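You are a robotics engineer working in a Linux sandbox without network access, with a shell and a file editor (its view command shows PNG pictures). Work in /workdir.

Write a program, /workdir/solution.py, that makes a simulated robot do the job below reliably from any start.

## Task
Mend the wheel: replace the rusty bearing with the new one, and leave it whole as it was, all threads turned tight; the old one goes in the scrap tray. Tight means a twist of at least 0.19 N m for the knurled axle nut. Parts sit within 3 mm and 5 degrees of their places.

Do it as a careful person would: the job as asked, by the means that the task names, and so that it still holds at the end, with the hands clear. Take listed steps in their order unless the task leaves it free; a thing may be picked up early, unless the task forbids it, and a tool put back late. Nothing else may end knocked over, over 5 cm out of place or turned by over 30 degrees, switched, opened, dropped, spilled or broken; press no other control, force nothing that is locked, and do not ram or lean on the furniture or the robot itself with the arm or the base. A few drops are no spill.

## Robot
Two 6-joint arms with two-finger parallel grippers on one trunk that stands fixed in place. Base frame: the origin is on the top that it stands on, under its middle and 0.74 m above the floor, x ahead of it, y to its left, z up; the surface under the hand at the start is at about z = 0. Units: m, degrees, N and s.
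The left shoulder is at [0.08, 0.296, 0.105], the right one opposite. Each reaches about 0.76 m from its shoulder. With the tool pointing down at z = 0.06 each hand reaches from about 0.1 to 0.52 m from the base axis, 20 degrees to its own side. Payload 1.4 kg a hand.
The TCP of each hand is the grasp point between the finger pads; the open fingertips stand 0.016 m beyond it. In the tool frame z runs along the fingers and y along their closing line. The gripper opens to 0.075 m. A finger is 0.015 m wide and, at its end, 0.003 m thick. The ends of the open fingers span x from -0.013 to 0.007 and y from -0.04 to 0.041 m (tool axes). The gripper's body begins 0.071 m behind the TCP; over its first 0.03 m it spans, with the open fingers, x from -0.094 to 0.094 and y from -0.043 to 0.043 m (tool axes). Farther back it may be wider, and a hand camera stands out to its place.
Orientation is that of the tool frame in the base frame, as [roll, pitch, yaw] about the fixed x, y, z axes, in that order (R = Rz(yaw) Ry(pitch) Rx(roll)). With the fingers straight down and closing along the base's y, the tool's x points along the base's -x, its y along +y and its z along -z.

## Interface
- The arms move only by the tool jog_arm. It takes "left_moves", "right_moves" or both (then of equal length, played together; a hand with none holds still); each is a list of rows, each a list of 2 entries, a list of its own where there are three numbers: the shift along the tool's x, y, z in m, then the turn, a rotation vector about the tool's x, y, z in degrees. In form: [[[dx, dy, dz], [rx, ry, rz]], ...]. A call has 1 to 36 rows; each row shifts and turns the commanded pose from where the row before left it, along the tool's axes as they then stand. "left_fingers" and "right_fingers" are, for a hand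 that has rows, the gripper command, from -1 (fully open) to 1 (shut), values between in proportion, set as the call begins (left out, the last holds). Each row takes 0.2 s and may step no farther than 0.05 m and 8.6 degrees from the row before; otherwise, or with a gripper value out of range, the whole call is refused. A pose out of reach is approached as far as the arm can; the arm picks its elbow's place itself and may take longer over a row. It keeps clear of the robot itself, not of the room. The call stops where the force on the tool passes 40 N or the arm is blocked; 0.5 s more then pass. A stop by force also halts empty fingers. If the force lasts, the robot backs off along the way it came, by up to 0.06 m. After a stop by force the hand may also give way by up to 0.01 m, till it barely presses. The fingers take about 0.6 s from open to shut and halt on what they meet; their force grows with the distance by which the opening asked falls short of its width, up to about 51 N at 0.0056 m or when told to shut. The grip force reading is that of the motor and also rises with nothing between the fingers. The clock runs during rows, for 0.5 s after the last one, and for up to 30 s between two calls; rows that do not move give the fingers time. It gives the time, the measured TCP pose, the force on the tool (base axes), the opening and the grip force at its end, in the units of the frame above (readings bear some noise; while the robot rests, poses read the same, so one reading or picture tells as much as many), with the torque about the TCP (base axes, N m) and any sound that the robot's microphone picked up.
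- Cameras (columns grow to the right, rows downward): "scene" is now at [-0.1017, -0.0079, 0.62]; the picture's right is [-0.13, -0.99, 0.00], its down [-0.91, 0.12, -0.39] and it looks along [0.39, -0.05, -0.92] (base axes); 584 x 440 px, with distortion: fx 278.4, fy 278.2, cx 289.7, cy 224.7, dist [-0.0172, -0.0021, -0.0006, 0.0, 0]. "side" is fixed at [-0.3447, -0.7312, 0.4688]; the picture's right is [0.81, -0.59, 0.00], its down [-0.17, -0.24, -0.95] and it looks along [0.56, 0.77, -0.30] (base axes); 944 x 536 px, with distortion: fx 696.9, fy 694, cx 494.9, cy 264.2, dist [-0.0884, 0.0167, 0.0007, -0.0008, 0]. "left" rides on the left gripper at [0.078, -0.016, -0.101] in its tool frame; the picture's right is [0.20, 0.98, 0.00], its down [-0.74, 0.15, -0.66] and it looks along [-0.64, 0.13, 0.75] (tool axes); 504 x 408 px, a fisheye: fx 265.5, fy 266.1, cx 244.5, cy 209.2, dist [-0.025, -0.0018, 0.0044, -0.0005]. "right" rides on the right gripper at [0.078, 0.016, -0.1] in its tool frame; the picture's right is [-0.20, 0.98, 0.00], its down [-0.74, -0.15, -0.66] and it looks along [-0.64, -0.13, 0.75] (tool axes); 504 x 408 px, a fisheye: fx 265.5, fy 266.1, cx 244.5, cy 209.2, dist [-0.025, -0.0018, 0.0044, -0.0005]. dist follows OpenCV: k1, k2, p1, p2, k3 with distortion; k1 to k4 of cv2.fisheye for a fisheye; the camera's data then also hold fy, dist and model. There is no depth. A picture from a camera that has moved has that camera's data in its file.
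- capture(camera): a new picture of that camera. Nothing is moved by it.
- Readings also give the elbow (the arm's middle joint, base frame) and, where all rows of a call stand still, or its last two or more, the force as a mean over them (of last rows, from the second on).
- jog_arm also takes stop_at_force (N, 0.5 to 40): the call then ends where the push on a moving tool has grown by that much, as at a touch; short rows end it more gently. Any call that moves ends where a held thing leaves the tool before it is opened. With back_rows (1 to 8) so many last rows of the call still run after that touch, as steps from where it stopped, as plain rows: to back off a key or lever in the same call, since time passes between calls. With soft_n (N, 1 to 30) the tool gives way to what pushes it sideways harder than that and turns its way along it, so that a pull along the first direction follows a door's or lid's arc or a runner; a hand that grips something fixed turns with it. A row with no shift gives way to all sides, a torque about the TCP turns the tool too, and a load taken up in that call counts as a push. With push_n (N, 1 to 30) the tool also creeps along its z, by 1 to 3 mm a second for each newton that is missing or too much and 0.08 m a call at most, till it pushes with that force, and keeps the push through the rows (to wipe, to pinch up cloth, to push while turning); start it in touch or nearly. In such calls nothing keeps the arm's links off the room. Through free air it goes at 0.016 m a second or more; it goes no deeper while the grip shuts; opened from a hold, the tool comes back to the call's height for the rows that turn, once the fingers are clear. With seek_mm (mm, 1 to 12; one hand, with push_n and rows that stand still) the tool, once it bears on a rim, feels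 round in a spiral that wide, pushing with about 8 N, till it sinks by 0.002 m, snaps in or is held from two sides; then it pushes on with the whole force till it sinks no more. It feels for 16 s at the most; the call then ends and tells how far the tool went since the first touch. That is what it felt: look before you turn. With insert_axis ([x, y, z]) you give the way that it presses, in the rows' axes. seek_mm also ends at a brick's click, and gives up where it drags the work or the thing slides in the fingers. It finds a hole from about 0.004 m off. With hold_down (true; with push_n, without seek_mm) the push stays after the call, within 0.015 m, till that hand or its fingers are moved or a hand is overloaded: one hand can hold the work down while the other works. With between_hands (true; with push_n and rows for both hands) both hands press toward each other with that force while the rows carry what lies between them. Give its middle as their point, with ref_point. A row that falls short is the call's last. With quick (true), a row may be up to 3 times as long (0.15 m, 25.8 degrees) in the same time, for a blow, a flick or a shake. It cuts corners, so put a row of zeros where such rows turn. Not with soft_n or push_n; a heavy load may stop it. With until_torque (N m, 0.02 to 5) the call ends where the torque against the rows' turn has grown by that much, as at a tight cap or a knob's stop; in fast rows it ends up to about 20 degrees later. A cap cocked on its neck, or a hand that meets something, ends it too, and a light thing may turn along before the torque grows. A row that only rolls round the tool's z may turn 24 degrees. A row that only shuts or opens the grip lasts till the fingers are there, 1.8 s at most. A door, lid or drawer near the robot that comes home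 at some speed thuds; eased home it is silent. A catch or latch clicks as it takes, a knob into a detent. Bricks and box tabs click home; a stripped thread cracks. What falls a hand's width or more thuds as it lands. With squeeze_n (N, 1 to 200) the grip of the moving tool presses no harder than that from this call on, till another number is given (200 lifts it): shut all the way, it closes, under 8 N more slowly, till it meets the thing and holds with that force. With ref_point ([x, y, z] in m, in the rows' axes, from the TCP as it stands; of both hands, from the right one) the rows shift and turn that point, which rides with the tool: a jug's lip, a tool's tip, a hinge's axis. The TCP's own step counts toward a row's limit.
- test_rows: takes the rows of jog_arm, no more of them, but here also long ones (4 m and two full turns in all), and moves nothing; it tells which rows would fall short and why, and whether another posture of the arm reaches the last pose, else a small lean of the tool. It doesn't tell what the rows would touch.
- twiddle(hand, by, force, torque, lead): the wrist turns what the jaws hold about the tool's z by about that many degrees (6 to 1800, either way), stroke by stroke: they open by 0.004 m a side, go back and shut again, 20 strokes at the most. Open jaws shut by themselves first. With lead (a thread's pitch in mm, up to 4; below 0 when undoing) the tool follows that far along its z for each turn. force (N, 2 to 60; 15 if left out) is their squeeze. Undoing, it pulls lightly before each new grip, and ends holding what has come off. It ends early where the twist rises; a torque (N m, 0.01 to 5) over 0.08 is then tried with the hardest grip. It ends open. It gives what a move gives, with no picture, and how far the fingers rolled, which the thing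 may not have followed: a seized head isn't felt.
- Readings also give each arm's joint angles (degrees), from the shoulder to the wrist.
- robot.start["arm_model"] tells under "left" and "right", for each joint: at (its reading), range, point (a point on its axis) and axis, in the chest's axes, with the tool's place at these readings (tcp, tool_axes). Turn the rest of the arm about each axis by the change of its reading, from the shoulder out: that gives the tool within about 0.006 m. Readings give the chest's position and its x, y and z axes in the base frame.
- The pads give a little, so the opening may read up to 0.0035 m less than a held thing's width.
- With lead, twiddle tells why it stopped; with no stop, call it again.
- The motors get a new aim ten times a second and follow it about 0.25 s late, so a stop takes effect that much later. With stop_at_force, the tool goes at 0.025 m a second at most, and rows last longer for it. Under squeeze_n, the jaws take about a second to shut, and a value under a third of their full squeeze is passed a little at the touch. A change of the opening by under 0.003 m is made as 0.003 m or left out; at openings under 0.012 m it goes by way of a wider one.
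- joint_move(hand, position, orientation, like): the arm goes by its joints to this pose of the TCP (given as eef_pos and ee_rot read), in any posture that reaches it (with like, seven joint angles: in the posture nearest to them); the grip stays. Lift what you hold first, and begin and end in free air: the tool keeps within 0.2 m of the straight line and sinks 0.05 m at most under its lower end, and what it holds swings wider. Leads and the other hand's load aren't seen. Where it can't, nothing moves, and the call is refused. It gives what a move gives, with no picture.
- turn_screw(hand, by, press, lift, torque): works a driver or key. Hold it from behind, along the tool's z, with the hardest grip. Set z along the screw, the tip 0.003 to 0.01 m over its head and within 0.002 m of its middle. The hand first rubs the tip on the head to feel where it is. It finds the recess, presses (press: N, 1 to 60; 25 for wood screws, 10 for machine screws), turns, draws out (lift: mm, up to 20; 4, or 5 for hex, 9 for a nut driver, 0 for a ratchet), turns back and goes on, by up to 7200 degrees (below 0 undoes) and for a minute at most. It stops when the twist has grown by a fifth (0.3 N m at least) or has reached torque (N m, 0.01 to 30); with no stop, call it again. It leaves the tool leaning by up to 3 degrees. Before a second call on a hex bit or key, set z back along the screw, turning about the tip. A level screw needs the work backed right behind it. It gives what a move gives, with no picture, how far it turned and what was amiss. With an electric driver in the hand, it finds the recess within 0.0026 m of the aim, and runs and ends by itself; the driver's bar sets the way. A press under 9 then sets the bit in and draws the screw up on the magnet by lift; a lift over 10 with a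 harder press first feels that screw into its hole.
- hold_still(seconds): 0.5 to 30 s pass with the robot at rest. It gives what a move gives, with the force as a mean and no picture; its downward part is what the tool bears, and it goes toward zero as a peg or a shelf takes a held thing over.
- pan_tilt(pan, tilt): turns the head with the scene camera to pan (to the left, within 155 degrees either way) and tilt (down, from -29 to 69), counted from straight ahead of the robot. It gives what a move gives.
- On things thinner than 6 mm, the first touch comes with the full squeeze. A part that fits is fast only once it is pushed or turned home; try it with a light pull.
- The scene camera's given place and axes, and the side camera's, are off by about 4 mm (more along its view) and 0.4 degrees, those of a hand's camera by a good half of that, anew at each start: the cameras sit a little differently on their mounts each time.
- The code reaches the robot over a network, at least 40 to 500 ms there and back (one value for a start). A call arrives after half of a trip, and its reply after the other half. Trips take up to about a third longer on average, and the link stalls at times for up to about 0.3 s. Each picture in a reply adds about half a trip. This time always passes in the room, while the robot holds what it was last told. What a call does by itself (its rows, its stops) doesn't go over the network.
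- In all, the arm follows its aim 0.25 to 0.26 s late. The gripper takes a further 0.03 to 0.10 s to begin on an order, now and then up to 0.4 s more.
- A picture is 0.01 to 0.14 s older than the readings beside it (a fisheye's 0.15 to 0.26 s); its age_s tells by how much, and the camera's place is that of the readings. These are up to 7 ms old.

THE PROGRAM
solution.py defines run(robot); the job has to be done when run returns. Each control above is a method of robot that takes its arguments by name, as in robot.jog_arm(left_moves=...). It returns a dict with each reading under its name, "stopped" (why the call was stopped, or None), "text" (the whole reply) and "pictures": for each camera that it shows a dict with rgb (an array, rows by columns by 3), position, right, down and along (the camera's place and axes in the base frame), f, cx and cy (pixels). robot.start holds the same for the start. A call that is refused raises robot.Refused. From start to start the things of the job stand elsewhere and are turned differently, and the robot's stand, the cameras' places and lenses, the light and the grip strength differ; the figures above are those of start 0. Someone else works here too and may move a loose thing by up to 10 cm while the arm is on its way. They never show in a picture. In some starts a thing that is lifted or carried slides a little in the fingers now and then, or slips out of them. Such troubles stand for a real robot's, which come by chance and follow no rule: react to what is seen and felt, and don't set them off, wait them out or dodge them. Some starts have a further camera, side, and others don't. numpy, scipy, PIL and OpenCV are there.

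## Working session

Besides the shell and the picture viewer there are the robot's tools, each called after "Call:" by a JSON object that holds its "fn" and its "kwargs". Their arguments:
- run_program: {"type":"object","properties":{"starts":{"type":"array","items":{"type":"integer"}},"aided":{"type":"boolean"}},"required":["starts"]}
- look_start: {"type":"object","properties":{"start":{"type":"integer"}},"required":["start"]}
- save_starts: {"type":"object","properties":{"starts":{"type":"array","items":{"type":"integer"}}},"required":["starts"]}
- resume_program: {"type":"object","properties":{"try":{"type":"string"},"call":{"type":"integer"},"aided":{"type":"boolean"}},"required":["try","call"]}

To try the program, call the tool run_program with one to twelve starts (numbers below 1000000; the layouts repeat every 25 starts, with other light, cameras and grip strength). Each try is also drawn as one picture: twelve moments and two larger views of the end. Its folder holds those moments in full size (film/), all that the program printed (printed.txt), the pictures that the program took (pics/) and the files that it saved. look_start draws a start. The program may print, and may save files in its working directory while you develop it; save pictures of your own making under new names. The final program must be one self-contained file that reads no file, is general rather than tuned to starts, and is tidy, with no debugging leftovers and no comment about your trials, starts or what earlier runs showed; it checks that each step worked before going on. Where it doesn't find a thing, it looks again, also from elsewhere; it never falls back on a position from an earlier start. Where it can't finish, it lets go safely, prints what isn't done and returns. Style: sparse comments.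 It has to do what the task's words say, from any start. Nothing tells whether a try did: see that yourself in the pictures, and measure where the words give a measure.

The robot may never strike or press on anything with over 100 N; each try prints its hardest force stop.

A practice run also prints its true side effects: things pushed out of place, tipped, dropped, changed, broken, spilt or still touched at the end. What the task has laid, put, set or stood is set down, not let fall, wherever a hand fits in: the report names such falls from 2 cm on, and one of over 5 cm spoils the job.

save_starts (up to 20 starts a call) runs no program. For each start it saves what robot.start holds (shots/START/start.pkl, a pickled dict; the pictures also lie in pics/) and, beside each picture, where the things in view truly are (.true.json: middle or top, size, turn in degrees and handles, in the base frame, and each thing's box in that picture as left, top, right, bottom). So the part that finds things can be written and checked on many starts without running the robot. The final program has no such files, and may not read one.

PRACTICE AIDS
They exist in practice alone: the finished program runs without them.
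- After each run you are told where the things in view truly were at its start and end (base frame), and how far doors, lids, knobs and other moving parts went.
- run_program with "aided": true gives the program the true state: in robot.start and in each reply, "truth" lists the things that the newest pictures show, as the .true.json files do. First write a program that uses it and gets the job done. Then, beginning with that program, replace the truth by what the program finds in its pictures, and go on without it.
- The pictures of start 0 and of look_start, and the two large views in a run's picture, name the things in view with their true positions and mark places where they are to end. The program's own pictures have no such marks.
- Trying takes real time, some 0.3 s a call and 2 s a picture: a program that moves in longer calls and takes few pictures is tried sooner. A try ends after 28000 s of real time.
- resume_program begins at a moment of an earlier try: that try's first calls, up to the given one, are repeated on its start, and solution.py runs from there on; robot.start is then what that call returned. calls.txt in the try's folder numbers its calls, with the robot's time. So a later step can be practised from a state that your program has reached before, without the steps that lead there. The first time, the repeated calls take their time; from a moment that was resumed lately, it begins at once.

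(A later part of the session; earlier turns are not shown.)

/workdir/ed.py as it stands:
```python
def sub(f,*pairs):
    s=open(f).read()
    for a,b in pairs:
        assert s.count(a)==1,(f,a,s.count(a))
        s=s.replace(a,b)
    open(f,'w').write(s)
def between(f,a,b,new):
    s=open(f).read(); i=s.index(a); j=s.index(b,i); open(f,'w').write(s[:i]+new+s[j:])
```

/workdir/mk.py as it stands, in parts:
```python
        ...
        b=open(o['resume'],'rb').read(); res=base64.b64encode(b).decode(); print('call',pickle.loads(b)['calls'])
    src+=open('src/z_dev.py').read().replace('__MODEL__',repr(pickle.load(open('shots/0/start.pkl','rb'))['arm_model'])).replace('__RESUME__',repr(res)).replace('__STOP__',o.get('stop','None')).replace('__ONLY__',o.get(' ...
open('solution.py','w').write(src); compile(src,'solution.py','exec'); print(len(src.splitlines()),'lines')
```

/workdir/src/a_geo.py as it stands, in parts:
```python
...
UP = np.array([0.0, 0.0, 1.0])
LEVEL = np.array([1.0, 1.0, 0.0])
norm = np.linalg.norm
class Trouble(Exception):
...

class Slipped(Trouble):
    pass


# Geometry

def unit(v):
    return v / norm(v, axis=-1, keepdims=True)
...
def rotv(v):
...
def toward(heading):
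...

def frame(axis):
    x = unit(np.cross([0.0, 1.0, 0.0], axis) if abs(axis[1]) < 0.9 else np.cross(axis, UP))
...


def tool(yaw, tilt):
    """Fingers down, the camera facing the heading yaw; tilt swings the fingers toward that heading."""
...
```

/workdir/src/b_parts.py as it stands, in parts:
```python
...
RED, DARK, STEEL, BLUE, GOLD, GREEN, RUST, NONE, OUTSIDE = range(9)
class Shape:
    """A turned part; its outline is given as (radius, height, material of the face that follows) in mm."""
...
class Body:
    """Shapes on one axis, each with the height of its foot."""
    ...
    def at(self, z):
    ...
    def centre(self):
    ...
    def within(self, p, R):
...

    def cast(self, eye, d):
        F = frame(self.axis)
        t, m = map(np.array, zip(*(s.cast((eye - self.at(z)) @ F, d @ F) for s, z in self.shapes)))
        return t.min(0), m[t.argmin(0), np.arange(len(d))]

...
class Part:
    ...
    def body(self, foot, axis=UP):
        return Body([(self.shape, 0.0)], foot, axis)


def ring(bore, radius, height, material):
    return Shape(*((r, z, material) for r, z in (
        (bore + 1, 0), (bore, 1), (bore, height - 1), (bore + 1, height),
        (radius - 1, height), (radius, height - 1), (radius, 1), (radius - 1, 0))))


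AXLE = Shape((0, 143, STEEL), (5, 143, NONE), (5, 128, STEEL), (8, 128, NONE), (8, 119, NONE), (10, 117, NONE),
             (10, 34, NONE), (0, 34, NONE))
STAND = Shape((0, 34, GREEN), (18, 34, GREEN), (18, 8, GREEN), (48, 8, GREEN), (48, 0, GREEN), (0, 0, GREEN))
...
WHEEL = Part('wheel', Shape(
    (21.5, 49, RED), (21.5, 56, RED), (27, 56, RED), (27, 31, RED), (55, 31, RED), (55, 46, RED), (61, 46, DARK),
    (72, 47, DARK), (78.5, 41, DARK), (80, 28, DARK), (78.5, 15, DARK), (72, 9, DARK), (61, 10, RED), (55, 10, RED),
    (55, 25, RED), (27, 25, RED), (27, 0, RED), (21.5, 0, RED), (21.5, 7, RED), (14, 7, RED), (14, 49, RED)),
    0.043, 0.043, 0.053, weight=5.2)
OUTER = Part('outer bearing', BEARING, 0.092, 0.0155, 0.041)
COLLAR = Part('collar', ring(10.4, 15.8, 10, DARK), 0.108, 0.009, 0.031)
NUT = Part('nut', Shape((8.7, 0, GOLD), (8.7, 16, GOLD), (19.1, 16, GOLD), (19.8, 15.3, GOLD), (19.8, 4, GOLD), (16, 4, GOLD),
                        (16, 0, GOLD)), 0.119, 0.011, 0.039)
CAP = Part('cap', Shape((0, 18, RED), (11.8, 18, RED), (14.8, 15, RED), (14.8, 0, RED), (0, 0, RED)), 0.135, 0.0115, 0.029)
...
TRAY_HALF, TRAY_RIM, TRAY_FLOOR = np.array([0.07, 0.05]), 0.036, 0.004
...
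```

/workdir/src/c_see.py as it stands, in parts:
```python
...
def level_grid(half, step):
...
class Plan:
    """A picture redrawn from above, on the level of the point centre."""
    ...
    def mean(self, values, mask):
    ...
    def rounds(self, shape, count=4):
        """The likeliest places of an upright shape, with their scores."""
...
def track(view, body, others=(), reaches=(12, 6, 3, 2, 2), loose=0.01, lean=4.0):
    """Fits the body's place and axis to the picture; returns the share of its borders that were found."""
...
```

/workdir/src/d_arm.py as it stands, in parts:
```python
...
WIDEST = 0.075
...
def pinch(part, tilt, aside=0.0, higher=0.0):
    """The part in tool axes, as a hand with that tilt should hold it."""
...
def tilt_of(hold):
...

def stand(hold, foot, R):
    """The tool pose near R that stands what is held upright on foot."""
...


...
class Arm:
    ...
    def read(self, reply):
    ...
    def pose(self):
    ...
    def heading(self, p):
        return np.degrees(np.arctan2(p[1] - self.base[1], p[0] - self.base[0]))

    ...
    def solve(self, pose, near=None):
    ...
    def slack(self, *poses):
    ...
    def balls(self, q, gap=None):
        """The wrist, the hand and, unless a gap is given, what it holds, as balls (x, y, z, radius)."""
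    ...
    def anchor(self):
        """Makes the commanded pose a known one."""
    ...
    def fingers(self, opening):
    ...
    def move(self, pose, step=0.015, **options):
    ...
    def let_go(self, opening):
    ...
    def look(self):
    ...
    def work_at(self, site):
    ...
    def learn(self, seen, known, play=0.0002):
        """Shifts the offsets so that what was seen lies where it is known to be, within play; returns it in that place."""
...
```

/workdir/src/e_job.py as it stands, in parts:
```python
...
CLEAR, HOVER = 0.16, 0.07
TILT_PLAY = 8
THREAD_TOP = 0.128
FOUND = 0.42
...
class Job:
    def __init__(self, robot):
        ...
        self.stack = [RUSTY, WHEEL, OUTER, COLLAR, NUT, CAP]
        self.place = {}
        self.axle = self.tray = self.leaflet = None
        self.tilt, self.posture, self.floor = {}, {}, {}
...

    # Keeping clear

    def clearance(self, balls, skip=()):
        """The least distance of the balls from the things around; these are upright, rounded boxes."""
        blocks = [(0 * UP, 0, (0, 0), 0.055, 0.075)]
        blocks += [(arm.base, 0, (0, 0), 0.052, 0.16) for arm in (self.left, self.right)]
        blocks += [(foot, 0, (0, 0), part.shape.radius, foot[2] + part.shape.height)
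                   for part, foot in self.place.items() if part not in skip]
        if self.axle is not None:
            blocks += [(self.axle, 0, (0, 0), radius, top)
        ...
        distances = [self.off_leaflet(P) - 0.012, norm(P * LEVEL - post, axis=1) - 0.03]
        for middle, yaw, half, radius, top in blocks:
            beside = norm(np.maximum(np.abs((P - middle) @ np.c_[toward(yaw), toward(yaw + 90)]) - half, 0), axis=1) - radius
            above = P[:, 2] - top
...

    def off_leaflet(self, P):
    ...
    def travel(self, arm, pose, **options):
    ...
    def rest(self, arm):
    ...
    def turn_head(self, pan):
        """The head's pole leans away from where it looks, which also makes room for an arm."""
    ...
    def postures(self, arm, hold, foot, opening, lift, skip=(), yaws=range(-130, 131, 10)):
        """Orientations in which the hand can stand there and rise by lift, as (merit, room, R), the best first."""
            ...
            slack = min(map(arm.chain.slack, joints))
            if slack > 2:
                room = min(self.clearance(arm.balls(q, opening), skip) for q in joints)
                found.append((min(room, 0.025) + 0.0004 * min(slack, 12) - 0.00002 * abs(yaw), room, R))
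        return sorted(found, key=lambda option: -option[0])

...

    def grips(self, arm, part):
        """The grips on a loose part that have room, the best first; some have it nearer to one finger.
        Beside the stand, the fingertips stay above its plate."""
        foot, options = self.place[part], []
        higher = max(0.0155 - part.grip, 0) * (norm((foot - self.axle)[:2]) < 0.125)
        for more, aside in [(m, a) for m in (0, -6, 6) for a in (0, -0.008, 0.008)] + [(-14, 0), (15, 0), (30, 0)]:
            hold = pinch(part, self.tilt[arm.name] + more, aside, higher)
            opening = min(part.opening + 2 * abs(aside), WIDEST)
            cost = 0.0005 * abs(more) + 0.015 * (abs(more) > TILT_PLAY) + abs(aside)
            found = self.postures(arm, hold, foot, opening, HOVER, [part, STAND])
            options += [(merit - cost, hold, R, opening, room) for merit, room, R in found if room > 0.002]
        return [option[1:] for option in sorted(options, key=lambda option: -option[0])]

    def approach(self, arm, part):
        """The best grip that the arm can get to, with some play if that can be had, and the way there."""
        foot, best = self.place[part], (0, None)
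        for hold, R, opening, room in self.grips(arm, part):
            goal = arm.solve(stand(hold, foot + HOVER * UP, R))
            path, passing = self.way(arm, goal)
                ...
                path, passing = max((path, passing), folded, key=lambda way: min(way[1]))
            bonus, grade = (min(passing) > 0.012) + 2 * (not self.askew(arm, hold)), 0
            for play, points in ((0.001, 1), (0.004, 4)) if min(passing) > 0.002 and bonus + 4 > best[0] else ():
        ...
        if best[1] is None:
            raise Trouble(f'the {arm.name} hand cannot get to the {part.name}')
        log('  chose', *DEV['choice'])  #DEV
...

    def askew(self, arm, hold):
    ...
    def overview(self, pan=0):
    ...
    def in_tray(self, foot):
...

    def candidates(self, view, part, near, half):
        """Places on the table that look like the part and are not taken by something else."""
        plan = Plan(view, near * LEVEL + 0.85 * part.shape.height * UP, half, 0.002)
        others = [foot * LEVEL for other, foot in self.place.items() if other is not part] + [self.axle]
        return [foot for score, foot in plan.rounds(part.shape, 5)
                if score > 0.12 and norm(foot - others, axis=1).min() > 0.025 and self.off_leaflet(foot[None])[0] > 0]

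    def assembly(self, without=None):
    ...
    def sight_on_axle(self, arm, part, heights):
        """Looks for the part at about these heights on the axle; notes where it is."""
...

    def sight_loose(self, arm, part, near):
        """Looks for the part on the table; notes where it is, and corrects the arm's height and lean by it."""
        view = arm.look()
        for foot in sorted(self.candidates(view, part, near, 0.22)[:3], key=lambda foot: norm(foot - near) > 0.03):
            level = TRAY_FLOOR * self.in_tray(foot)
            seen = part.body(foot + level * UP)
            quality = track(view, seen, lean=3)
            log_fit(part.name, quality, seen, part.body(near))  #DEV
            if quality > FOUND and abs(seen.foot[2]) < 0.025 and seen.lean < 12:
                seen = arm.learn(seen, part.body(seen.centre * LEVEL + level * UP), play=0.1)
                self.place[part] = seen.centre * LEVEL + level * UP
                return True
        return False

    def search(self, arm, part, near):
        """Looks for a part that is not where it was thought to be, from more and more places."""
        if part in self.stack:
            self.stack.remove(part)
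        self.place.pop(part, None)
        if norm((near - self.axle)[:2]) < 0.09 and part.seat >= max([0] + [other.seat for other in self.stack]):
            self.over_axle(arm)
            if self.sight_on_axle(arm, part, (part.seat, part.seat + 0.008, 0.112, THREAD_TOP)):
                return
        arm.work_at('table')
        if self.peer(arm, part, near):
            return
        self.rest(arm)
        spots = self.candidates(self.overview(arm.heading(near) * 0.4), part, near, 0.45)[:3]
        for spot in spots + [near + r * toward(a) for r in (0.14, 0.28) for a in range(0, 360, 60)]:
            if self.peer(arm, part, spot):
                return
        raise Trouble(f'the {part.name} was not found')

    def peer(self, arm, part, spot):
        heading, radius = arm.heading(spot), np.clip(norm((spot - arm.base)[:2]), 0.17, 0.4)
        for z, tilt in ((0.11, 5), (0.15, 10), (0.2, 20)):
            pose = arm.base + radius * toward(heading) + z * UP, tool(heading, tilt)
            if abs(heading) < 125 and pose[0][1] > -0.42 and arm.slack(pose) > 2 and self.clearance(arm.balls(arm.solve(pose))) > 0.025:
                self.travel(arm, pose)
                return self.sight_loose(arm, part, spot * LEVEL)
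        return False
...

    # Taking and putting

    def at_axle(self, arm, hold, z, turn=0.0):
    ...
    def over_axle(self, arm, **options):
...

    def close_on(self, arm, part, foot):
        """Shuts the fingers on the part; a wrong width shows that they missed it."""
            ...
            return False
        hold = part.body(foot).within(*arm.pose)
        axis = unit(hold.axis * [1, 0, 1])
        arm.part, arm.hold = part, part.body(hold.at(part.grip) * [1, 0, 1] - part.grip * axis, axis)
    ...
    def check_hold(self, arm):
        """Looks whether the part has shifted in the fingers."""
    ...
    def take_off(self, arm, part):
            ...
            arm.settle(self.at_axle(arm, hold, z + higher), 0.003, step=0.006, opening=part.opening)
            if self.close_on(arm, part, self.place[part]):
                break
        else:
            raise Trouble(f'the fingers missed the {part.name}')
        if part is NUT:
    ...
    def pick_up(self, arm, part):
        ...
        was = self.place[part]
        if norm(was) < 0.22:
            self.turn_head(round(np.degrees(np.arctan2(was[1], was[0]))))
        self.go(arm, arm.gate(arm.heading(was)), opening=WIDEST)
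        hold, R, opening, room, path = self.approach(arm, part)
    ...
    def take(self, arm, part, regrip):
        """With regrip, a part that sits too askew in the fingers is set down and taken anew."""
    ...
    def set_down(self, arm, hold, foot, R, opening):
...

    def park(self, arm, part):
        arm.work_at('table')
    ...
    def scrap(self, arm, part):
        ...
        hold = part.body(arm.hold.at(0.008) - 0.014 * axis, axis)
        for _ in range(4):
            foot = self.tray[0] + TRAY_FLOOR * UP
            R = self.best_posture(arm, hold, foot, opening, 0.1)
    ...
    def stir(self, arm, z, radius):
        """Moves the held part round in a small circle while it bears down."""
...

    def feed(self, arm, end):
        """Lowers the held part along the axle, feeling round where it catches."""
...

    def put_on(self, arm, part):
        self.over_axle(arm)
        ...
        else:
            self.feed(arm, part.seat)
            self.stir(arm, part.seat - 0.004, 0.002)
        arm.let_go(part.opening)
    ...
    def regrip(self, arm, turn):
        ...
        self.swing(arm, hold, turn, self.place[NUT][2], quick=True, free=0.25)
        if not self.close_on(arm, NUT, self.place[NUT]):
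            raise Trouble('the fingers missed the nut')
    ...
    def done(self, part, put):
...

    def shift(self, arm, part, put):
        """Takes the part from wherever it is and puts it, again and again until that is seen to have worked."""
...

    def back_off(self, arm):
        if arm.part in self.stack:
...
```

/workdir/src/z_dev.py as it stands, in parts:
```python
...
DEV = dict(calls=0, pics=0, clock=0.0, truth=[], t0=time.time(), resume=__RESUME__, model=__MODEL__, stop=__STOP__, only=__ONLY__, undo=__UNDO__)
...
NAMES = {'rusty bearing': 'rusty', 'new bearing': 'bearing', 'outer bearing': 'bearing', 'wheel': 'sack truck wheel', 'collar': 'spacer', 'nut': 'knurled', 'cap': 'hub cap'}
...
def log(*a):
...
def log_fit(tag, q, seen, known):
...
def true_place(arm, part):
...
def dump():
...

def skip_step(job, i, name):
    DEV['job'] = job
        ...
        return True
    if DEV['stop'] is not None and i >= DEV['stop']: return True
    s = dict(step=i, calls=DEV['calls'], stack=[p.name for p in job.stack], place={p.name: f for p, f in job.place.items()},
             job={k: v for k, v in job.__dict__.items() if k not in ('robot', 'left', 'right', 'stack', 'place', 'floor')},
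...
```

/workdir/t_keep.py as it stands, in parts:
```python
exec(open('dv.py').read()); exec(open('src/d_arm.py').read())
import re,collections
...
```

```bash
cd /workdir && cp -r src old/src_ctx4 && python3 - <<'E'
from ed import sub, between
sub('src/a_geo.py',
("""class Slipped(Trouble):
    pass
""","""class Slipped(Trouble):
    pass


class Beyond(Trouble):
    \"\"\"This hand cannot find or reach the part; the other one may.\"\"\"
"""),
("""def frame(axis):""","""def heading_of(v):
    return np.degrees(np.arctan2(v[1], v[0]))


def wrap(angle):
    return (angle + 180) % 360 - 180


def frame(axis):"""))

sub('src/b_parts.py',
("""    def cast(self, eye, d):
        F = frame(self.axis)
""","""    def distance(self, P):
        z = (P - self.foot) @ self.axis
        r = norm(P - self.foot - np.outer(z, self.axis), axis=1)
        outlines = [np.float32(shape.a + [0, foot]) for shape, foot in self.shapes]
        return -np.max([[cv2.pointPolygonTest(outline, point, True) for point in zip(r, z)] for outline in outlines], axis=0)

    def cast(self, eye, d):
        F = frame(self.axis)
"""),
("""        return Body([(self.shape, 0.0)], foot, axis)

""","""        return Body([(self.shape, 0.0)], foot, axis)

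    def lying(self, place, axis):
        \"\"\"The part with that axis, lying where the pads would take it if it stood on place.\"\"\"
        half = self.shape.height / 2
        return self.body(place + self.grip * UP - (half + (self.grip - half) * axis[2]) * axis, axis)

    def place_of(self, body):
        return body.foot - self.lying(0 * UP, body.axis).foot

"""))

sub('src/d_arm.py',
("""def stand(hold, foot, R):""","""def propped(part, hold, tilt):
    \"\"\"An upright stand-in for the held part, to set it down on its rim with the hand at that tilt.\"\"\"
    axis, half = tool(0, tilt).T @ UP, part.shape.height / 2
    cos, sin = hold.axis @ axis, norm(np.cross(hold.axis, axis))
    return part.body(hold.at(half) - ((part.shape.a - [0, half]) @ [sin, -cos]).max() * axis, axis)


def stand(hold, foot, R):"""),
("""        return np.degrees(np.arctan2(p[1] - self.base[1], p[0] - self.base[0]))""","""        return heading_of(p - self.base)"""))

J='src/e_job.py'
sub(J,
("TILT_PLAY = 8\n","TILTS, TILT_PLAY = (-35, 45), 8\n"),
("        self.place = {}\n","        self.place, self.tipped = {}, {}\n"),
("""    # Keeping clear

    def clearance(self, balls, skip=()):
        \"\"\"The least distance of the balls from the things around; these are upright, rounded boxes.\"\"\"
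""","""    def body(self, part):
        return part.lying(self.place[part], self.tipped.get(part, UP))

    def forget(self, part):
        if part in self.stack:
            self.stack.remove(part)
        self.place.pop(part, None)
        self.tipped.pop(part, None)

    # Keeping clear

    def clearance(self, balls, skip=()):
        \"\"\"The least distance of the balls from the things around; blocks are upright, rounded boxes.\"\"\"
"""),
("""        blocks += [(foot, 0, (0, 0), part.shape.radius, foot[2] + part.shape.height)
                   for part, foot in self.place.items() if part not in skip]
""",""),
("""        for middle, yaw, half, radius, top in blocks:
""","""        distances += [self.body(part).distance(P) for part in self.place if part not in skip]
        for middle, yaw, half, radius, top in blocks:
"""),
("""            if slack > 2:
                room = min(self.clearance(arm.balls(q, opening), skip) for q in joints)
""","""            hands = [arm.balls(q, opening) for q in joints] if slack > 2 else None
            if hands and (hands[0] @ [0, 0, 1, -1.15]).min() > -0.003:
                room = min(self.clearance(balls, skip) for balls in hands)
"""))
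between(J,"    def grips(self, arm, part):","    def approach(self, arm, part):",'''    def grips(self, arm, part):
        """The grips on a loose part that have room, the best first; some have it nearer to one finger.
        Beside the stand, the fingertips stay above its plate. A tipped part is taken across its level diameter."""
        foot, axis, usual, options = self.place[part], self.tipped.get(part, UP), self.tilt[arm.name], []
        higher = max(0.0155 - part.grip - foot[2], 0) * (norm((foot - self.axle)[:2]) < 0.125)
        ways = [(usual + more, aside) for more in (0, -6, 6) for aside in (0, -0.008, 0.008)]
        yaws = [yaw for yaw in range(-130, 131, 10) if abs(axis @ toward(arm.heading(foot) + yaw + 90)) < 0.2]
        for tilt, aside in ways + [(tilt, 0) for tilt in np.linspace(*TILTS, 9)]:
            hold = pinch(part, tilt, aside, higher)
            opening = min(part.opening + 2 * abs(aside), WIDEST)
            for merit, room, R in self.postures(arm, hold, foot, opening, HOVER, [part, STAND], yaws):
                held = part.body(foot, R.T @ axis)
                cost = 0.0005 * abs(tilt_of(held) - usual) + abs(aside) + 0.04 * abs(held.axis[1])
                if room > 0.002:
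                    options.append((merit - cost - 0.015 * self.askew(arm, held), hold, R, opening, room, self.askew(arm, held)))
        return [option[1:] for option in sorted(options, key=lambda option: -option[0])]

''')
sub(J,
("        for hold, R, opening, room in self.grips(arm, part):\n","        for hold, R, opening, room, askew in self.grips(arm, part):\n"),
("2 * (not self.askew(arm, hold)), 0","2 * (not askew), 0"),
("raise Trouble(f'the {arm.name} hand cannot get to the {part.name}')","raise Beyond(f'the {arm.name} hand cannot get to the {part.name}')"),
("""    def candidates(self, view, part, near, half):
        \"\"\"Places on the table that look like the part and are not taken by something else.\"\"\"
        plan = Plan(view, near * LEVEL + 0.85 * part.shape.height * UP, half, 0.002)
""","""    def candidates(self, view, part, near, half, level=0.0):
        \"\"\"Places that look like the part and are not taken by something else.\"\"\"
        plan = Plan(view, near * LEVEL + (level + 0.85 * part.shape.height) * UP, half, 0.002)
"""),
("        return [foot for score, foot in plan.rounds(part.shape, 5)\n","        return [foot + level * UP for score, foot in plan.rounds(part.shape, 5)\n"))
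between(J,"    def sight_loose(self, arm, part, near):","    # Taking and putting",'''    def sight_loose(self, arm, part, near):
        """Looks for the part on the table; notes where it is, and corrects the arm's height and lean by it."""
        view = arm.look()
        if part in self.tipped:
            seen = self.body(part)
            quality = track(view, seen, [self.assembly()], reaches=(20, 10, 5, 3, 2, 2), lean=5)
            log_fit(part.name + ' tipped', quality, seen, self.body(part))  #DEV
            self.place[part], self.tipped[part] = part.place_of(seen), seen.axis
            return quality > FOUND
        for foot in sorted(self.candidates(view, part, near, 0.22)[:3], key=lambda foot: norm(foot - near) > 0.03):
            level = TRAY_FLOOR * self.in_tray(foot)
            seen = part.body(foot + level * UP)
            quality = track(view, seen, lean=3)
            log_fit(part.name, quality, seen, part.body(near))  #DEV
            if quality > FOUND and abs(seen.foot[2]) < 0.025 and seen.lean < 12:
                seen = arm.learn(seen, part.body(seen.centre * LEVEL + level * UP), play=0.1)
                self.place[part] = seen.centre * LEVEL + level * UP
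                return True
        return False

    def lies(self, view, part, spot):
        """The ways in which the part may lie on the table or on the wheel, as (quality, body), the best first."""
        feet = self.candidates(view, part, spot, 0.22)[:3]
        if WHEEL in self.stack:
            feet += self.candidates(view, part, self.axle, 0.08, 0.08)[:2]
        fits = [fit for foot in feet for fit in tumble(view, part, foot, [self.assembly()])]
        return sorted([(quality, seen) for quality, seen in fits if quality > FOUND and -0.02 < seen.centre[2] < 0.13
                       and self.off_leaflet(seen.centre[None])[0] > -0.01], key=lambda fit: -fit[0])

    def peer(self, arm, part, spot):
        """Looks for the part near the spot. One picture leaves open which way it leans, so a second one decides."""
        heading, radius = arm.heading(spot), np.clip(norm((spot - arm.base)[:2]), 0.17, 0.45)
        for z, tilt, back in ((0.11, 5, 0), (0.15, 10, 0), (0.2, 20, 0), (0.2, 25, 0.06), (0.2, 25, 0.12)):
            p = arm.base + (radius - back) * toward(heading) + z * UP
            poses = [(p, tool(heading, tilt) @ rotv(np.radians(roll) * UP)) for roll in (-35, 35)]
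            if abs(heading) < 125 and p[1] > -0.42 and arm.slack(*poses) > 2:
                if min(self.clearance(arm.balls(arm.solve(pose))) for pose in poses) > 0.025:
                    break
        else:
            return False
        self.travel(arm, poses[0])
        fits = self.lies(arm.look(), part, spot)[:12]
        log('  peer', spot * 1000, len(fits), true_place(arm, part))  #DEV
        if not fits:
            return False
        self.travel(arm, poses[1])
        view, best = arm.look(), (FOUND, None)
        for first, guess in fits:
            seen = part.body(guess.foot, guess.axis)
            second = track(view, seen, [self.assembly()], reaches=(16, 8, 4, 3, 2, 2), lean=5)
            score = (first + second) / 2 - 0.5 * norm(seen.axis - guess.axis) + 0.05 * (seen.lean < 12)
            log('   lie %.2f %.2f score %.2f lean %.0f to %.0f' % (first, second, score, seen.lean, heading_of(seen.axis)), seen.at(part.shape.height / 2) * 1000, (seen.centre - guess.centre) * 1000)  #DEV
            if second > FOUND and score > best[0]:
                best = score, seen
        seen = best[1]
        if seen and seen.lean < 12 and seen.foot[2] < 0.025:
            return self.sight_loose(arm, part, seen.foot * LEVEL)
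        if seen:
            self.place[part], self.tipped[part] = part.place_of(seen), seen.axis
        return seen is not None

    def search(self, arm, part, near):
        """Looks for a part that is not where it was thought to be, from more and more places."""
        self.forget(part)
        if norm((near - self.axle)[:2]) < 0.09 and part.seat >= max([0] + [other.seat for other in self.stack]):
            self.over_axle(arm)
            if self.sight_on_axle(arm, part, (part.seat, part.seat + 0.008, 0.112, THREAD_TOP)):
                return
        arm.work_at('table')
        if self.peer(arm, part, near):
            return
        self.rest(arm)
        spots = self.candidates(self.overview(arm.heading(near) * 0.4), part, near, 0.45)[:3]
        for spot in spots + [near + r * toward(a) for r in (0.14, 0.28) for a in range(0, 360, 60)]:
            if self.peer(arm, part, spot):
                return
        raise Beyond(f'the {arm.name} hand camera does not find the {part.name}')

    def parking_spot(self, arm, hold, owner):
        """The nearest bare piece of table on the owner's side that leaves room for the part and the hands."""
        part, (plan, bare) = arm.part, self.floor[owner.name]
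        reach = part.shape.radius + 0.02
        share = plan.mean(bare, norm(level_grid(reach, plan.step), axis=-1) < reach).ravel()
        holds = {owner: pinch(part, self.tilt[owner.name]), arm: hold}
        best = -np.inf, None
        for heading in [*range(20, 116, 5), *range(15, -61, -5)] if owner is self.left else range(60, -16, -5):
            for radius in (0.24, 0.27, 0.3, 0.21, 0.33, 0.36):
                foot = owner.base + radius * toward(heading)
                joints = {a: a.solve(stand(h, foot, tool(a.heading(foot), tilt_of(h)))) for a, h in holds.items()}
                if min(a.chain.slack(q) for a, q in joints.items()) < 5:
                    continue
                hands = np.vstack([a.balls(q, part.opening) for a, q in joints.items()])
                room = min(self.clearance(hands) - 0.025, self.clearance(np.r_[foot, part.shape.radius][None]) - 0.04)
                score = min(room, 0) + 0.1 * min(share[norm(plan.points - foot, axis=-1).argmin()] - 0.97, 0)
                if score >= 0:
                    return foot
                best = max(best, (score, foot), key=lambda option: option[0])
        if best[1] is None:
            raise Trouble(f'there is no room to set the {part.name} down')
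        return best[1]

''')
sub(J,
("    def close_on(self, arm, part, foot):","    def close_on(self, arm, part):"),
("        hold = part.body(foot).within(*arm.pose)\n","        hold = self.body(part).within(*arm.pose)\n"),
("            if self.close_on(arm, part, self.place[part]):\n                break","            if self.close_on(arm, part):\n                break"),
("""        self.stack.remove(part)
        del self.place[part]
        arm.move(self.at_axle(arm, arm.hold, CLEAR), step=0.008)""","""        self.forget(part)
        arm.move(self.at_axle(arm, arm.hold, CLEAR), step=0.008)"""),
("""        if norm(was) < 0.22:
            self.turn_head(round(np.degrees(np.arctan2(was[1], was[0]))))
""","""        nearest = min(np.linspace(arm.base, was * LEVEL, 30), key=norm)
        if norm(nearest) < 0.22:
            self.turn_head(round(heading_of(nearest)))
"""),
("""        if self.close_on(arm, part, self.place[part]):
            arm.load = part.weight
            del self.place[part]
""","""        if self.close_on(arm, part):
            arm.load = part.weight
            self.forget(part)
"""),
("        if not self.close_on(arm, NUT, self.place[NUT]):","        if not self.close_on(arm, NUT):"),
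)
between(J,"    def park(self, arm, part):","        for _ in range(4):\n            foot = self.tray[0]",'''    def park(self, arm, part, owner=None):
        """Sets the part down as upright as the hand can; one that is upside down first comes to stand on edge."""
        arm.work_at('table')
        hold = propped(part, arm.hold, np.clip(tilt_of(arm.hold), *TILTS))
        foot = self.parking_spot(arm, hold, owner or arm)
        R = tool(arm.heading(foot), tilt_of(hold))
        self.travel(arm, stand(hold, foot + 0.06 * UP, R))
        self.check_hold(arm)
        hold = propped(part, arm.hold, np.clip(tilt_of(arm.hold), *TILTS))
        upright = hold.axis @ arm.hold.axis > 0.9
        self.set_down(arm, hold, foot, R, part.opening)
        if not (upright and self.sight_loose(arm, part, self.place[part])):
            self.search(arm, part, foot)

    def scrap(self, arm, part):
        """The hand comes down steeply between the tray's walls, so the bearing touches down on its edge."""
        arm.work_at('table')
        hold, opening = propped(part, arm.hold, -8), part.width + 0.014
''')
between(J,"    def feed(self, arm, end):","    def put_on(self, arm, part):",'''    def feed(self, arm, end, short=0.0):
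        """Lowers the held part along the axle, feeling round where it catches; it may stay that far short of the end."""
        z = arm.held.foot[2]
        while z > end:
            z = max(end, z - (0.011 if z > 0.1 or z < end + 0.02 else 0.02))
            arm.move(self.at_axle(arm, arm.hold, z), step=0.005)
            log('  feed %.0f' % (z * 1000), (arm.held.foot - self.axle) * 1000, true_place(arm, arm.part))  #DEV
            for radius in (0.002, 0.004, 0.006):
                if arm.held.foot[2] > z + 0.0045:
                    self.stir(arm, max(z, arm.held.foot[2] - 0.006), radius)
                    arm.move(self.at_axle(arm, arm.hold, z), step=0.005)
                    log('  stirred', radius, (arm.held.foot - self.axle) * 1000, true_place(arm, arm.part))  #DEV
            if arm.held.foot[2] > max(z + 0.0045, end + short):
                raise Trouble(f'the {arm.part.name} catches on the axle')

''')
sub(J,("            self.feed(arm, part.seat)\n","            self.feed(arm, part.seat, short=0.008)\n"))
between(J,"    def shift(self, arm, part, put):","    def back_off(self, arm):",'''    def shift(self, owner, part, put):
        """Takes the part from wherever it is and puts it, again and again until that is seen to have worked.
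        What is beyond the owner's hand, the other hand brings over."""
        arm, lost, near = owner, False, (self.axle + owner.base) / 2
        for _ in range(8):
            try:
                arm.anchor()
                if not arm.part and part not in self.place:
                    self.search(arm, part, near)
                    if lost and part not in (NUT, CAP) and self.done(part, put):
                        return self.back_off(arm)
                if not arm.part:
                    self.take(arm, part, put == self.put_on and arm is owner)
                if arm is not owner:
                    self.park(arm, part, owner)
                    self.rest(arm)
                    arm = owner
                    continue
                put(arm, part)
                if self.done(part, put):
                    return
            except (Trouble, self.robot.Refused) as trouble:
                print(f'{part.name}: {trouble}')
                if isinstance(trouble, Slipped):
                    lost, near = True, arm.held.foot
                    arm.let_go(WIDEST)
                    self.forget(part)
                self.back_off(arm)
                if isinstance(trouble, Beyond):
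                    self.rest(arm)
                    arm = self.left if arm is self.right else self.right
        raise Trouble(f'the {part.name} could not be put in its place')

''')
open('src/c_see.py','a').write('''
def tumble(view, part, place, others):
    """Fits of the part near that place, beginning from all the ways it may lie, as (quality, body)."""
    leaning = [np.cos(lean) * UP + np.sin(lean) * toward(a) for lean in np.radians([35, 65, 95, 130]) for a in range(0, 360, 40)]
    fits = []
    for axis in [UP, -UP] + leaning:
        seen = part.lying(place + 0.5 * part.shape.radius * (1 - abs(axis[2])) * UP, axis)
        quality = track(view, seen, others, reaches=(16, 8, 4, 3, 2, 2), loose=0.02, lean=20)
        if part not in (NUT, CAP) and seen.axis[2] < 0:
            seen = part.body(seen.at(part.shape.height), -seen.axis)
        if not any(q >= quality and other.axis @ seen.axis > 0.98 for q, other in fits):
            fits.append((quality, seen))
    return fits

''')
E
tail -c 900 src/c_see.py | head -20; python3 mk.py dev; grep -n "BEARING = " -A2 src/b_parts.py
```

```text
uv, n, a, b, offset, clear, offset - J @ x)  #DEV
    return float(np.mean(clear * (np.abs(offset - J @ x) < 1.0)))



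def tumble(view, part, place, others):
    """Fits of the part near that place, beginning from all the ways it may lie, as (quality, body)."""
    leaning = [np.cos(lean) * UP + np.sin(lean) * toward(a) for lean in np.radians([35, 65, 95, 130]) for a in range(0, 360, 40)]
    fits = []
    for axis in [UP, -UP] + leaning:
        seen = part.lying(place + 0.5 * part.shape.radius * (1 - abs(axis[2])) * UP, axis)
        quality = track(view, seen, others, reaches=(16, 8, 4, 3, 2, 2), loose=0.02, lean=20)
        if part not in (NUT, CAP) and seen.axis[2] < 0:
            seen = part.body(seen.at(part.shape.height), -seen.axis)
        if not any(q >= quality and other.axis @ seen.axis > 0.98 for q, other in fits):
            fits.append((quality, seen))
    return fits

1656 lines
124:BEARING = Shape((10.5, 0, NONE), (10.5, 15, NONE), (11.2, 16, STEEL), (13, 16, BLUE), (18, 16, STEEL), (20.2, 16, NONE),
125-                (21, 15, NONE), (21, 0, STEEL))
126-RUSTY = Part('rusty bearing', ring(10.5, 21, 16, RUST), 0.034, 0.0085, 0.041)
```

```bash
cd /workdir && python3 - <<'E'
from ed import sub, between
s=open('src/c_see.py').read().replace("< 1.0)))\n\n\n\ndef tumble","< 1.0)))\n\n\ndef tumble"); open('src/c_see.py','w').write(s)
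sub('src/b_parts.py',("""BEARING = Shape((10.5, 0, NONE), (10.5, 15, NONE), (11.2, 16, STEEL), (13, 16, BLUE), (18, 16, STEEL), (20.2, 16, NONE),
                (21, 15, NONE), (21, 0, STEEL))
""","""BEARING = Shape((10.5, 1, NONE), (10.5, 15, NONE), (11.2, 16, STEEL), (13, 16, BLUE), (18, 16, STEEL), (20.2, 16, NONE),
                (21, 15, NONE), (21, 1, NONE), (20.2, 0, STEEL), (18, 0, BLUE), (13, 0, STEEL), (11.2, 0, NONE))
"""))
sub('src/z_dev.py',
("""    if DEV['stop'] is not None and i >= DEV['stop']: return True
""","""    if DEV['undo'] and 2 <= i <= 5: drop_test(job, [CAP, NUT, COLLAR, OUTER][i - 2], DEV['undo'])
    if DEV['stop'] is not None and i >= DEV['stop']: return True
"""),
("""def skip_step(job, i, name):""","""def drop_test(job, part, count):
    rng = np.random.default_rng(int(DEV['clock'] * 1000))
    for n in range(count):
        todo = [rng.uniform(0.005, 0.09) * toward(rng.uniform(-10, 150))]
        def put(arm, part):
            if not todo: return job.park(arm, part)
            if job.askew(arm, arm.hold):
                job.park(arm, part); job.take(arm, part, True)
            log('DROP before', part.name, true_place(arm, part))
            job.over_axle(arm)
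            arm.move(stand(arm.hold, job.axle + todo.pop() + 0.16 * UP, arm.pose[1]))
            arm.fingers(0.07); arm.fingers(0.07)
            arm.robot.capture(camera='scene')
            T = [t for t in DEV['truth'] if t['name'].startswith(NAMES[part.name])]
            log('DROP', part.name, 'from', (arm.held.foot - job.axle) * 1000, 'to', [(((np.array(t['centre']) - job.axle) * 1000).round(), t['tilt']) for t in T], 'pic', DEV['pics'])
            raise Slipped('test drop')
        try:
            job.shift(job.left, part, put)
            log('DROP recovered')
        except Trouble as e:
            log('DROP FAILED', e); job.rest(job.right); job.rest(job.left); dump()
            return


def skip_step(job, i, name):"""))
E
python3 mk.py dev undo=3 stop=5
```

```text
1680 lines
```

Call:
{"fn": "run_program", "kwargs": {"starts": [1,3,5,7,13,23], "aided": true}}

```text
start 1: the program ran to its end; ended at 351 s after 251 calls; force stops 0; side effects: none; picture: runs/032_start1/film.png
truly, at the start (base frame, m): bearing middle [0.114, -0.097, 0.008], turned 160.0 degrees; sack truck wheel middle [0.165, 0.05, 0.071], turned -90.0 degrees; bearing middle [0.165, 0.05, 0.1], turned -90.0 degrees; spacer collar middle [0.165, 0.05, 0.113], turned -90.0 degrees; knurled axle nut middle [0.165, 0.05, 0.127], turned -90.0 degrees; hub cap middle [0.165, 0.05, 0.144], turned -90.0 degrees; scrap tray inside top [0.26, -0.22, 0.004], turned -90.0 degrees; scrap tray middle [0.26, -0.22, 0.018], turned -90.0 degrees; leaflet middle [0.448, 0.114, 0.133], turned -80.0 degrees; deadbolt middle [0.665, -0.01, 0.01], turned -11.0 degrees
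truly, at the end (base frame, m): bearing middle [0.114, -0.097, 0.008], turned 160.0 degrees; sack truck wheel middle [0.165, 0.05, 0.071], turned -90.0 degrees; bearing middle [0.165, 0.05, 0.1], turned -91.0 degrees; spacer collar middle [0.165, 0.05, 0.113], turned -91.0 degrees; knurled axle nut middle [0.165, 0.05, 0.127], turned -90.0 degrees; hub cap middle [0.165, 0.093, 0.091], turned -73.0 degrees; scrap tray inside top [0.26, -0.22, 0.004], turned -90.0 degrees; scrap tray middle [0.26, -0.22, 0.018], turned -90.0 degrees; bolt keep middle [0.315, 0.75, 0.012], turned -86.0 degrees
truly, parts that move: way bar (green end pushed in: it drives in; red: o slides from -5 (shut) to 5 (open) mm: 5 at the start, 5 to 5 on the way, 5 at the end; electric cross screwdriver shaft turns from 0 (shut) to 360 (open) degrees: -0 at the start, -0 to -0 on the way, -0 at the end
(robot))
    ~~~~^^^^^^^^^^^^
  File "solution.py", line 1544, in run
    if skip_step(job, i, name): continue  #DEV
       ~~~~~~~~~^^^^^^^^^^^^^^
  File "solution.py", line 1662, in skip_step
    pickle.dump(s, open('ck%02d.pkl' % i, 'wb')); dump()
    ~~~~~~~~~~~^^^^^^^^^^^^^^^^^^^^^^^^^^^^^^^^^
_pickle.PicklingError: Can't pickle <class '<run_path>.Part'>: import of module '<run_path>' failed

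start 3: the program ran to its end; ended at 283 s after 191 calls; force stops 0; side effects: none; picture: runs/032_start3/film.png
truly, at the start (base frame, m): bearing middle [0.121, -0.193, 0.008], turned 81.0 degrees; sack truck wheel middle [0.165, 0.0, 0.071], turned -90.0 degrees; bearing middle [0.165, 0.0, 0.1], turned -90.0 degrees; spacer collar middle [0.165, 0.0, 0.113], turned -90.0 degrees; knurled axle nut middle [0.165, 0.0, 0.127], turned -90.0 degrees; hub cap middle [0.165, 0.0, 0.144], turned -90.0 degrees; scrap tray inside top [0.26, -0.27, 0.004], turned -90.0 degrees; scrap tray middle [0.26, -0.27, 0.018], turned -90.0 degrees; leaflet middle [0.413, 0.108, 0.133], turned -85.0 degrees; deadbolt middle [0.665, -0.06, 0.01], turned -11.0 degrees; bolt keep middle [0.315, 0.7, 0.012], turned -86.0 degrees
truly, at the end (base frame, m): bearing middle [0.121, -0.193, 0.008], turned 81.0 degrees; sack truck wheel middle [0.165, 0.0, 0.071], turned -90.0 degrees; bearing middle [0.165, 0.0, 0.1], turned -90.0 degrees; spacer collar middle [0.165, 0.0, 0.113], turned -90.0 degrees; knurled axle nut middle [0.165, 0.0, 0.127], turned -90.0 degrees; hub cap middle [0.238, 0.011, 0.009], turned -126.0 degrees; scrap tray inside top [0.26, -0.27, 0.004], turned -90.0 degrees; scrap tray middle [0.26, -0.27, 0.018], turned -90.0 degrees; lock cover middle [0.305, 0.84, 0.007], turned -90.0 degrees
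truly, parts that move: way bar (green end pushed in: it drives in; red: o slides from -5 (shut) to 5 (open) mm: 5 at the start, 5 to 5 on the way, 5 at the end
(robot))
    ~~~~^^^^^^^^^^^^
  File "solution.py", line 1544, in run
    if skip_step(job, i, name): continue  #DEV
       ~~~~~~~~~^^^^^^^^^^^^^^
  File "solution.py", line 1662, in skip_step
    pickle.dump(s, open('ck%02d.pkl' % i, 'wb')); dump()
    ~~~~~~~~~~~^^^^^^^^^^^^^^^^^^^^^^^^^^^^^^^^^
_pickle.PicklingError: Can't pickle <class '<run_path>.Part'>: import of module '<run_path>' failed

start 5: the program ran to its end; ended at 262 s after 186 calls; force stops 0; side effects: none; picture: runs/032_start5/film.png
truly, at the start (base frame, m): bearing middle [0.161, -0.194, 0.008], turned -138.0 degrees; sack truck wheel middle [0.165, 0.05, 0.071], turned -90.0 degrees; bearing middle [0.165, 0.05, 0.1], turned -90.0 degrees; spacer collar middle [0.165, 0.05, 0.113], turned -90.0 degrees; knurled axle nut middle [0.165, 0.05, 0.127], turned -90.0 degrees; hub cap middle [0.165, 0.05, 0.144], turned -90.0 degrees; scrap tray inside top [0.26, -0.22, 0.004], turned -90.0 degrees; leaflet middle [0.39, 0.139, 0.133], turned -95.0 degrees; scrap tray middle [0.26, -0.22, 0.018], turned -90.0 degrees; deadbolt middle [0.665, -0.01, 0.01], turned -11.0 degrees
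truly, at the end (base frame, m): bearing middle [0.161, -0.194, 0.008], turned -138.0 degrees; sack truck wheel middle [0.165, 0.05, 0.071], turned -90.0 degrees; bearing middle [0.165, 0.05, 0.1], turned -90.0 degrees; spacer collar middle [0.165, 0.05, 0.113], turned -90.0 degrees; knurled axle nut middle [0.165, 0.05, 0.127], turned -90.0 degrees; hub cap middle [0.136, 0.077, 0.089], turned -160.0 degrees; scrap tray inside top [0.26, -0.22, 0.004], turned -90.0 degrees; scrap tray middle [0.26, -0.22, 0.018], turned -90.0 degrees; bolt keep middle [0.315, 0.75, 0.012], turned -86.0 degrees; leaflet middle [0.39, 0.139, 0.133], turned -95.0 degrees
(robot))
    ~~~~^^^^^^^^^^^^
  File "solution.py", line 1544, in run
    if skip_step(job, i, name): continue  #DEV
       ~~~~~~~~~^^^^^^^^^^^^^^
  File "solution.py", line 1662, in skip_step
    pickle.dump(s, open('ck%02d.pkl' % i, 'wb')); dump()
    ~~~~~~~~~~~^^^^^^^^^^^^^^^^^^^^^^^^^^^^^^^^^
_pickle.PicklingError: Can't pickle <class '<run_path>.Part'>: import of module '<run_path>' failed

start 7: the program ran to its end; ended at 229 s after 167 calls; force stops 0; side effects: none; picture: runs/032_start7/film.png
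truly, at the start (base frame, m): bearing middle [0.09, -0.031, 0.008], turned -79.0 degrees; sack truck wheel middle [0.165, 0.1, 0.071], turned -90.0 degrees; bearing middle [0.165, 0.1, 0.1], turned -90.0 degrees; spacer collar middle [0.165, 0.1, 0.113], turned -90.0 degrees; knurled axle nut middle [0.165, 0.1, 0.127], turned -90.0 degrees; hub cap middle [0.165, 0.1, 0.144], turned -90.0 degrees; scrap tray inside top [0.26, -0.17, 0.004], turned -90.0 degrees; scrap tray middle [0.26, -0.17, 0.018], turned -90.0 degrees; leaflet middle [0.453, 0.123, 0.133], turned -83.0 degrees
truly, at the end (base frame, m): bearing middle [0.09, -0.031, 0.008], turned -79.0 degrees; sack truck wheel middle [0.165, 0.1, 0.071], turned -90.0 degrees; bearing middle [0.165, 0.1, 0.1], turned -90.0 degrees; spacer collar middle [0.165, 0.1, 0.113], turned -90.0 degrees; knurled axle nut middle [0.165, 0.1, 0.127], turned -90.0 degrees; hub cap middle [0.043, 0.864, 0.015], turned -71.0 degrees; scrap tray inside top [0.26, -0.17, 0.004], turned -90.0 degrees; scrap tray middle [0.26, -0.17, 0.018], turned -90.0 degrees; bolt keep middle [0.315, 0.8, 0.012], turned -86.0 degrees
(robot))
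    ~~~~^^^^^^^^^^^^
  File "solution.py", line 1544, in run
    if skip_step(job, i, name): continue  #DEV
       ~~~~~~~~~^^^^^^^^^^^^^^
  File "solution.py", line 1662, in skip_step
    pickle.dump(s, open('ck%02d.pkl' % i, 'wb')); dump()
    ~~~~~~~~~~~^^^^^^^^^^^^^^^^^^^^^^^^^^^^^^^^^
_pickle.PicklingError: Can't pickle <class '<run_path>.Part'>: import of module '<run_path>' failed

start 13: the program ran to its end; ended at 837 s after 543 calls; force stops 0; side effects: none; picture: runs/032_start13/film.png
truly, at the start (base frame, m): bearing middle [0.028, -0.146, 0.008], turned -109.0 degrees; sack truck wheel middle [0.165, -0.05, 0.071], turned -90.0 degrees; bearing middle [0.165, -0.05, 0.1], turned -90.0 degrees; spacer collar middle [0.165, -0.05, 0.113], turned -90.0 degrees; knurled axle nut middle [0.165, -0.05, 0.127], turned -90.0 degrees; hub cap middle [0.165, -0.05, 0.144], turned -90.0 degrees; scrap tray inside top [0.26, -0.32, 0.004], turned -90.0 degrees; scrap tray middle [0.26, -0.32, 0.018], turned -90.0 degrees; leaflet middle [0.437, 0.033, 0.133], turned -109.0 degrees; deadbolt middle [0.665, -0.11, 0.01], turned -11.0 degrees; bolt keep middle [0.315, 0.65, 0.012], turned -86.0 degrees; way bar (green end pushed in: it drives in; red: o middle [0.514, 0.713, 0.108], slid to 0.005 (shut -0.005, open 0.005); electric cross screwdriver middle [0.519, 0.713, 0.159], turned -90.0 degrees; electric cross screwdriver shaft middle [0.52, 0.713, 0.055], turned to -0.0 degrees (shut 0.0, open 360.0); door key middle [0.429, 0.735, 0.042], turned -90.0 degrees
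truly, at the end (base frame, m): bearing middle [0.028, -0.146, 0.008], turned -109.0 degrees; sack truck wheel middle [0.165, -0.05, 0.071], turned -96.0 degrees; bearing middle [0.165, -0.05, 0.1], turned -96.0 degrees; spacer collar middle [0.165, -0.05, 0.113], turned -96.0 degrees; knurled axle nut middle [0.2, 0.058, 0.008], turned -117.0 degrees; hub cap middle [0.092, 0.021, 0.009], turned 96.0 degrees; scrap tray inside top [0.26, -0.32, 0.004], turned -90.0 degrees; scrap tray middle [0.26, -0.32, 0.018], turned -90.0 degrees; bolt keep middle [0.315, 0.65, 0.012], turned -86.0 degrees; leaflet middle [0.437, 0.033, 0.133], turned -109.0 degrees; lock cover middle [0.305, 0.79, 0.007], turned -90.0 degrees; electric cross screwdriver middle [0.519, 0.713, 0.159], turned -90.0 degrees; way bar (green end pushed in: it drives in; red: o middle [0.514, 0.713, 0.108], slid to 0.005 (shut -0.005, open 0.005); square spindle middle [0.425, 0.78, 0.033], turned -90.0 degrees
truly, parts that move: way bar (green end pushed in: it drives in; red: o slides from -5 (shut) to 5 (open) mm: 5 at the start, 5 to 5 on the way, 5 at the end; electric cross screwdriver shaft turns from 0 (shut) to 360 (open) degrees: -0 at the start, -0 to -0 on the way, -0 at the end
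ipped out
nut: the left hand cannot get to the nut
nut: the right hand cannot get to the nut
nut: the left hand cannot get to the nut
nut: the right hand cannot get to the nut
nut: the left hand cannot get to the nut
nut: the right hand cannot get to the nut
nut: the left hand cannot get to the nut
Stopped: the nut could not be put in its place. Not done: taking off the nut, taking off the collar,

start 23: the program ran to its end; ended at 239 s after 142 calls; force stops 0; side effects: none; picture: runs/032_start23/film.png
truly, at the start (base frame, m): bearing middle [0.065, -0.111, 0.008], turned 42.0 degrees; sack truck wheel middle [0.165, 0.05, 0.071], turned -90.0 degrees; bearing middle [0.165, 0.05, 0.1], turned -90.0 degrees; spacer collar middle [0.165, 0.05, 0.113], turned -90.0 degrees; knurled axle nut middle [0.165, 0.05, 0.127], turned -90.0 degrees; hub cap middle [0.165, 0.05, 0.144], turned -90.0 degrees; scrap tray inside top [0.26, -0.22, 0.004], turned -90.0 degrees; scrap tray middle [0.26, -0.22, 0.018], turned -90.0 degrees; leaflet middle [0.477, -0.072, 0.133], turned -90.0 degrees; deadbolt middle [0.665, -0.01, 0.01], turned -11.0 degrees
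truly, at the end (base frame, m): bearing middle [0.065, -0.111, 0.008], turned 42.0 degrees; sack truck wheel middle [0.165, 0.05, 0.071], turned -90.0 degrees; bearing middle [0.165, 0.05, 0.1], turned -90.0 degrees; spacer collar middle [0.165, 0.05, 0.113], turned -90.0 degrees; knurled axle nut middle [0.165, 0.05, 0.127], turned -90.0 degrees; hub cap middle [0.163, 0.12, 0.016], turned -90.0 degrees; scrap tray inside top [0.26, -0.22, 0.004], turned -90.0 degrees; scrap tray middle [0.26, -0.22, 0.018], turned -90.0 degrees; leaflet middle [0.477, -0.072, 0.133], turned -90.0 degrees; bolt keep middle [0.315, 0.75, 0.012], turned -86.0 degrees
(robot))
    ~~~~^^^^^^^^^^^^
  File "solution.py", line 1544, in run
    if skip_step(job, i, name): continue  #DEV
       ~~~~~~~~~^^^^^^^^^^^^^^
  File "solution.py", line 1662, in skip_step
    pickle.dump(s, open('ck%02d.pkl' % i, 'wb')); dump()
    ~~~~~~~~~~~^^^^^^^^^^^^^^^^^^^^^^^^^^^^^^^^^
_pickle.PicklingError: Can't pickle <class '<run_path>.Part'>: import of module '<run_path>' failed
```

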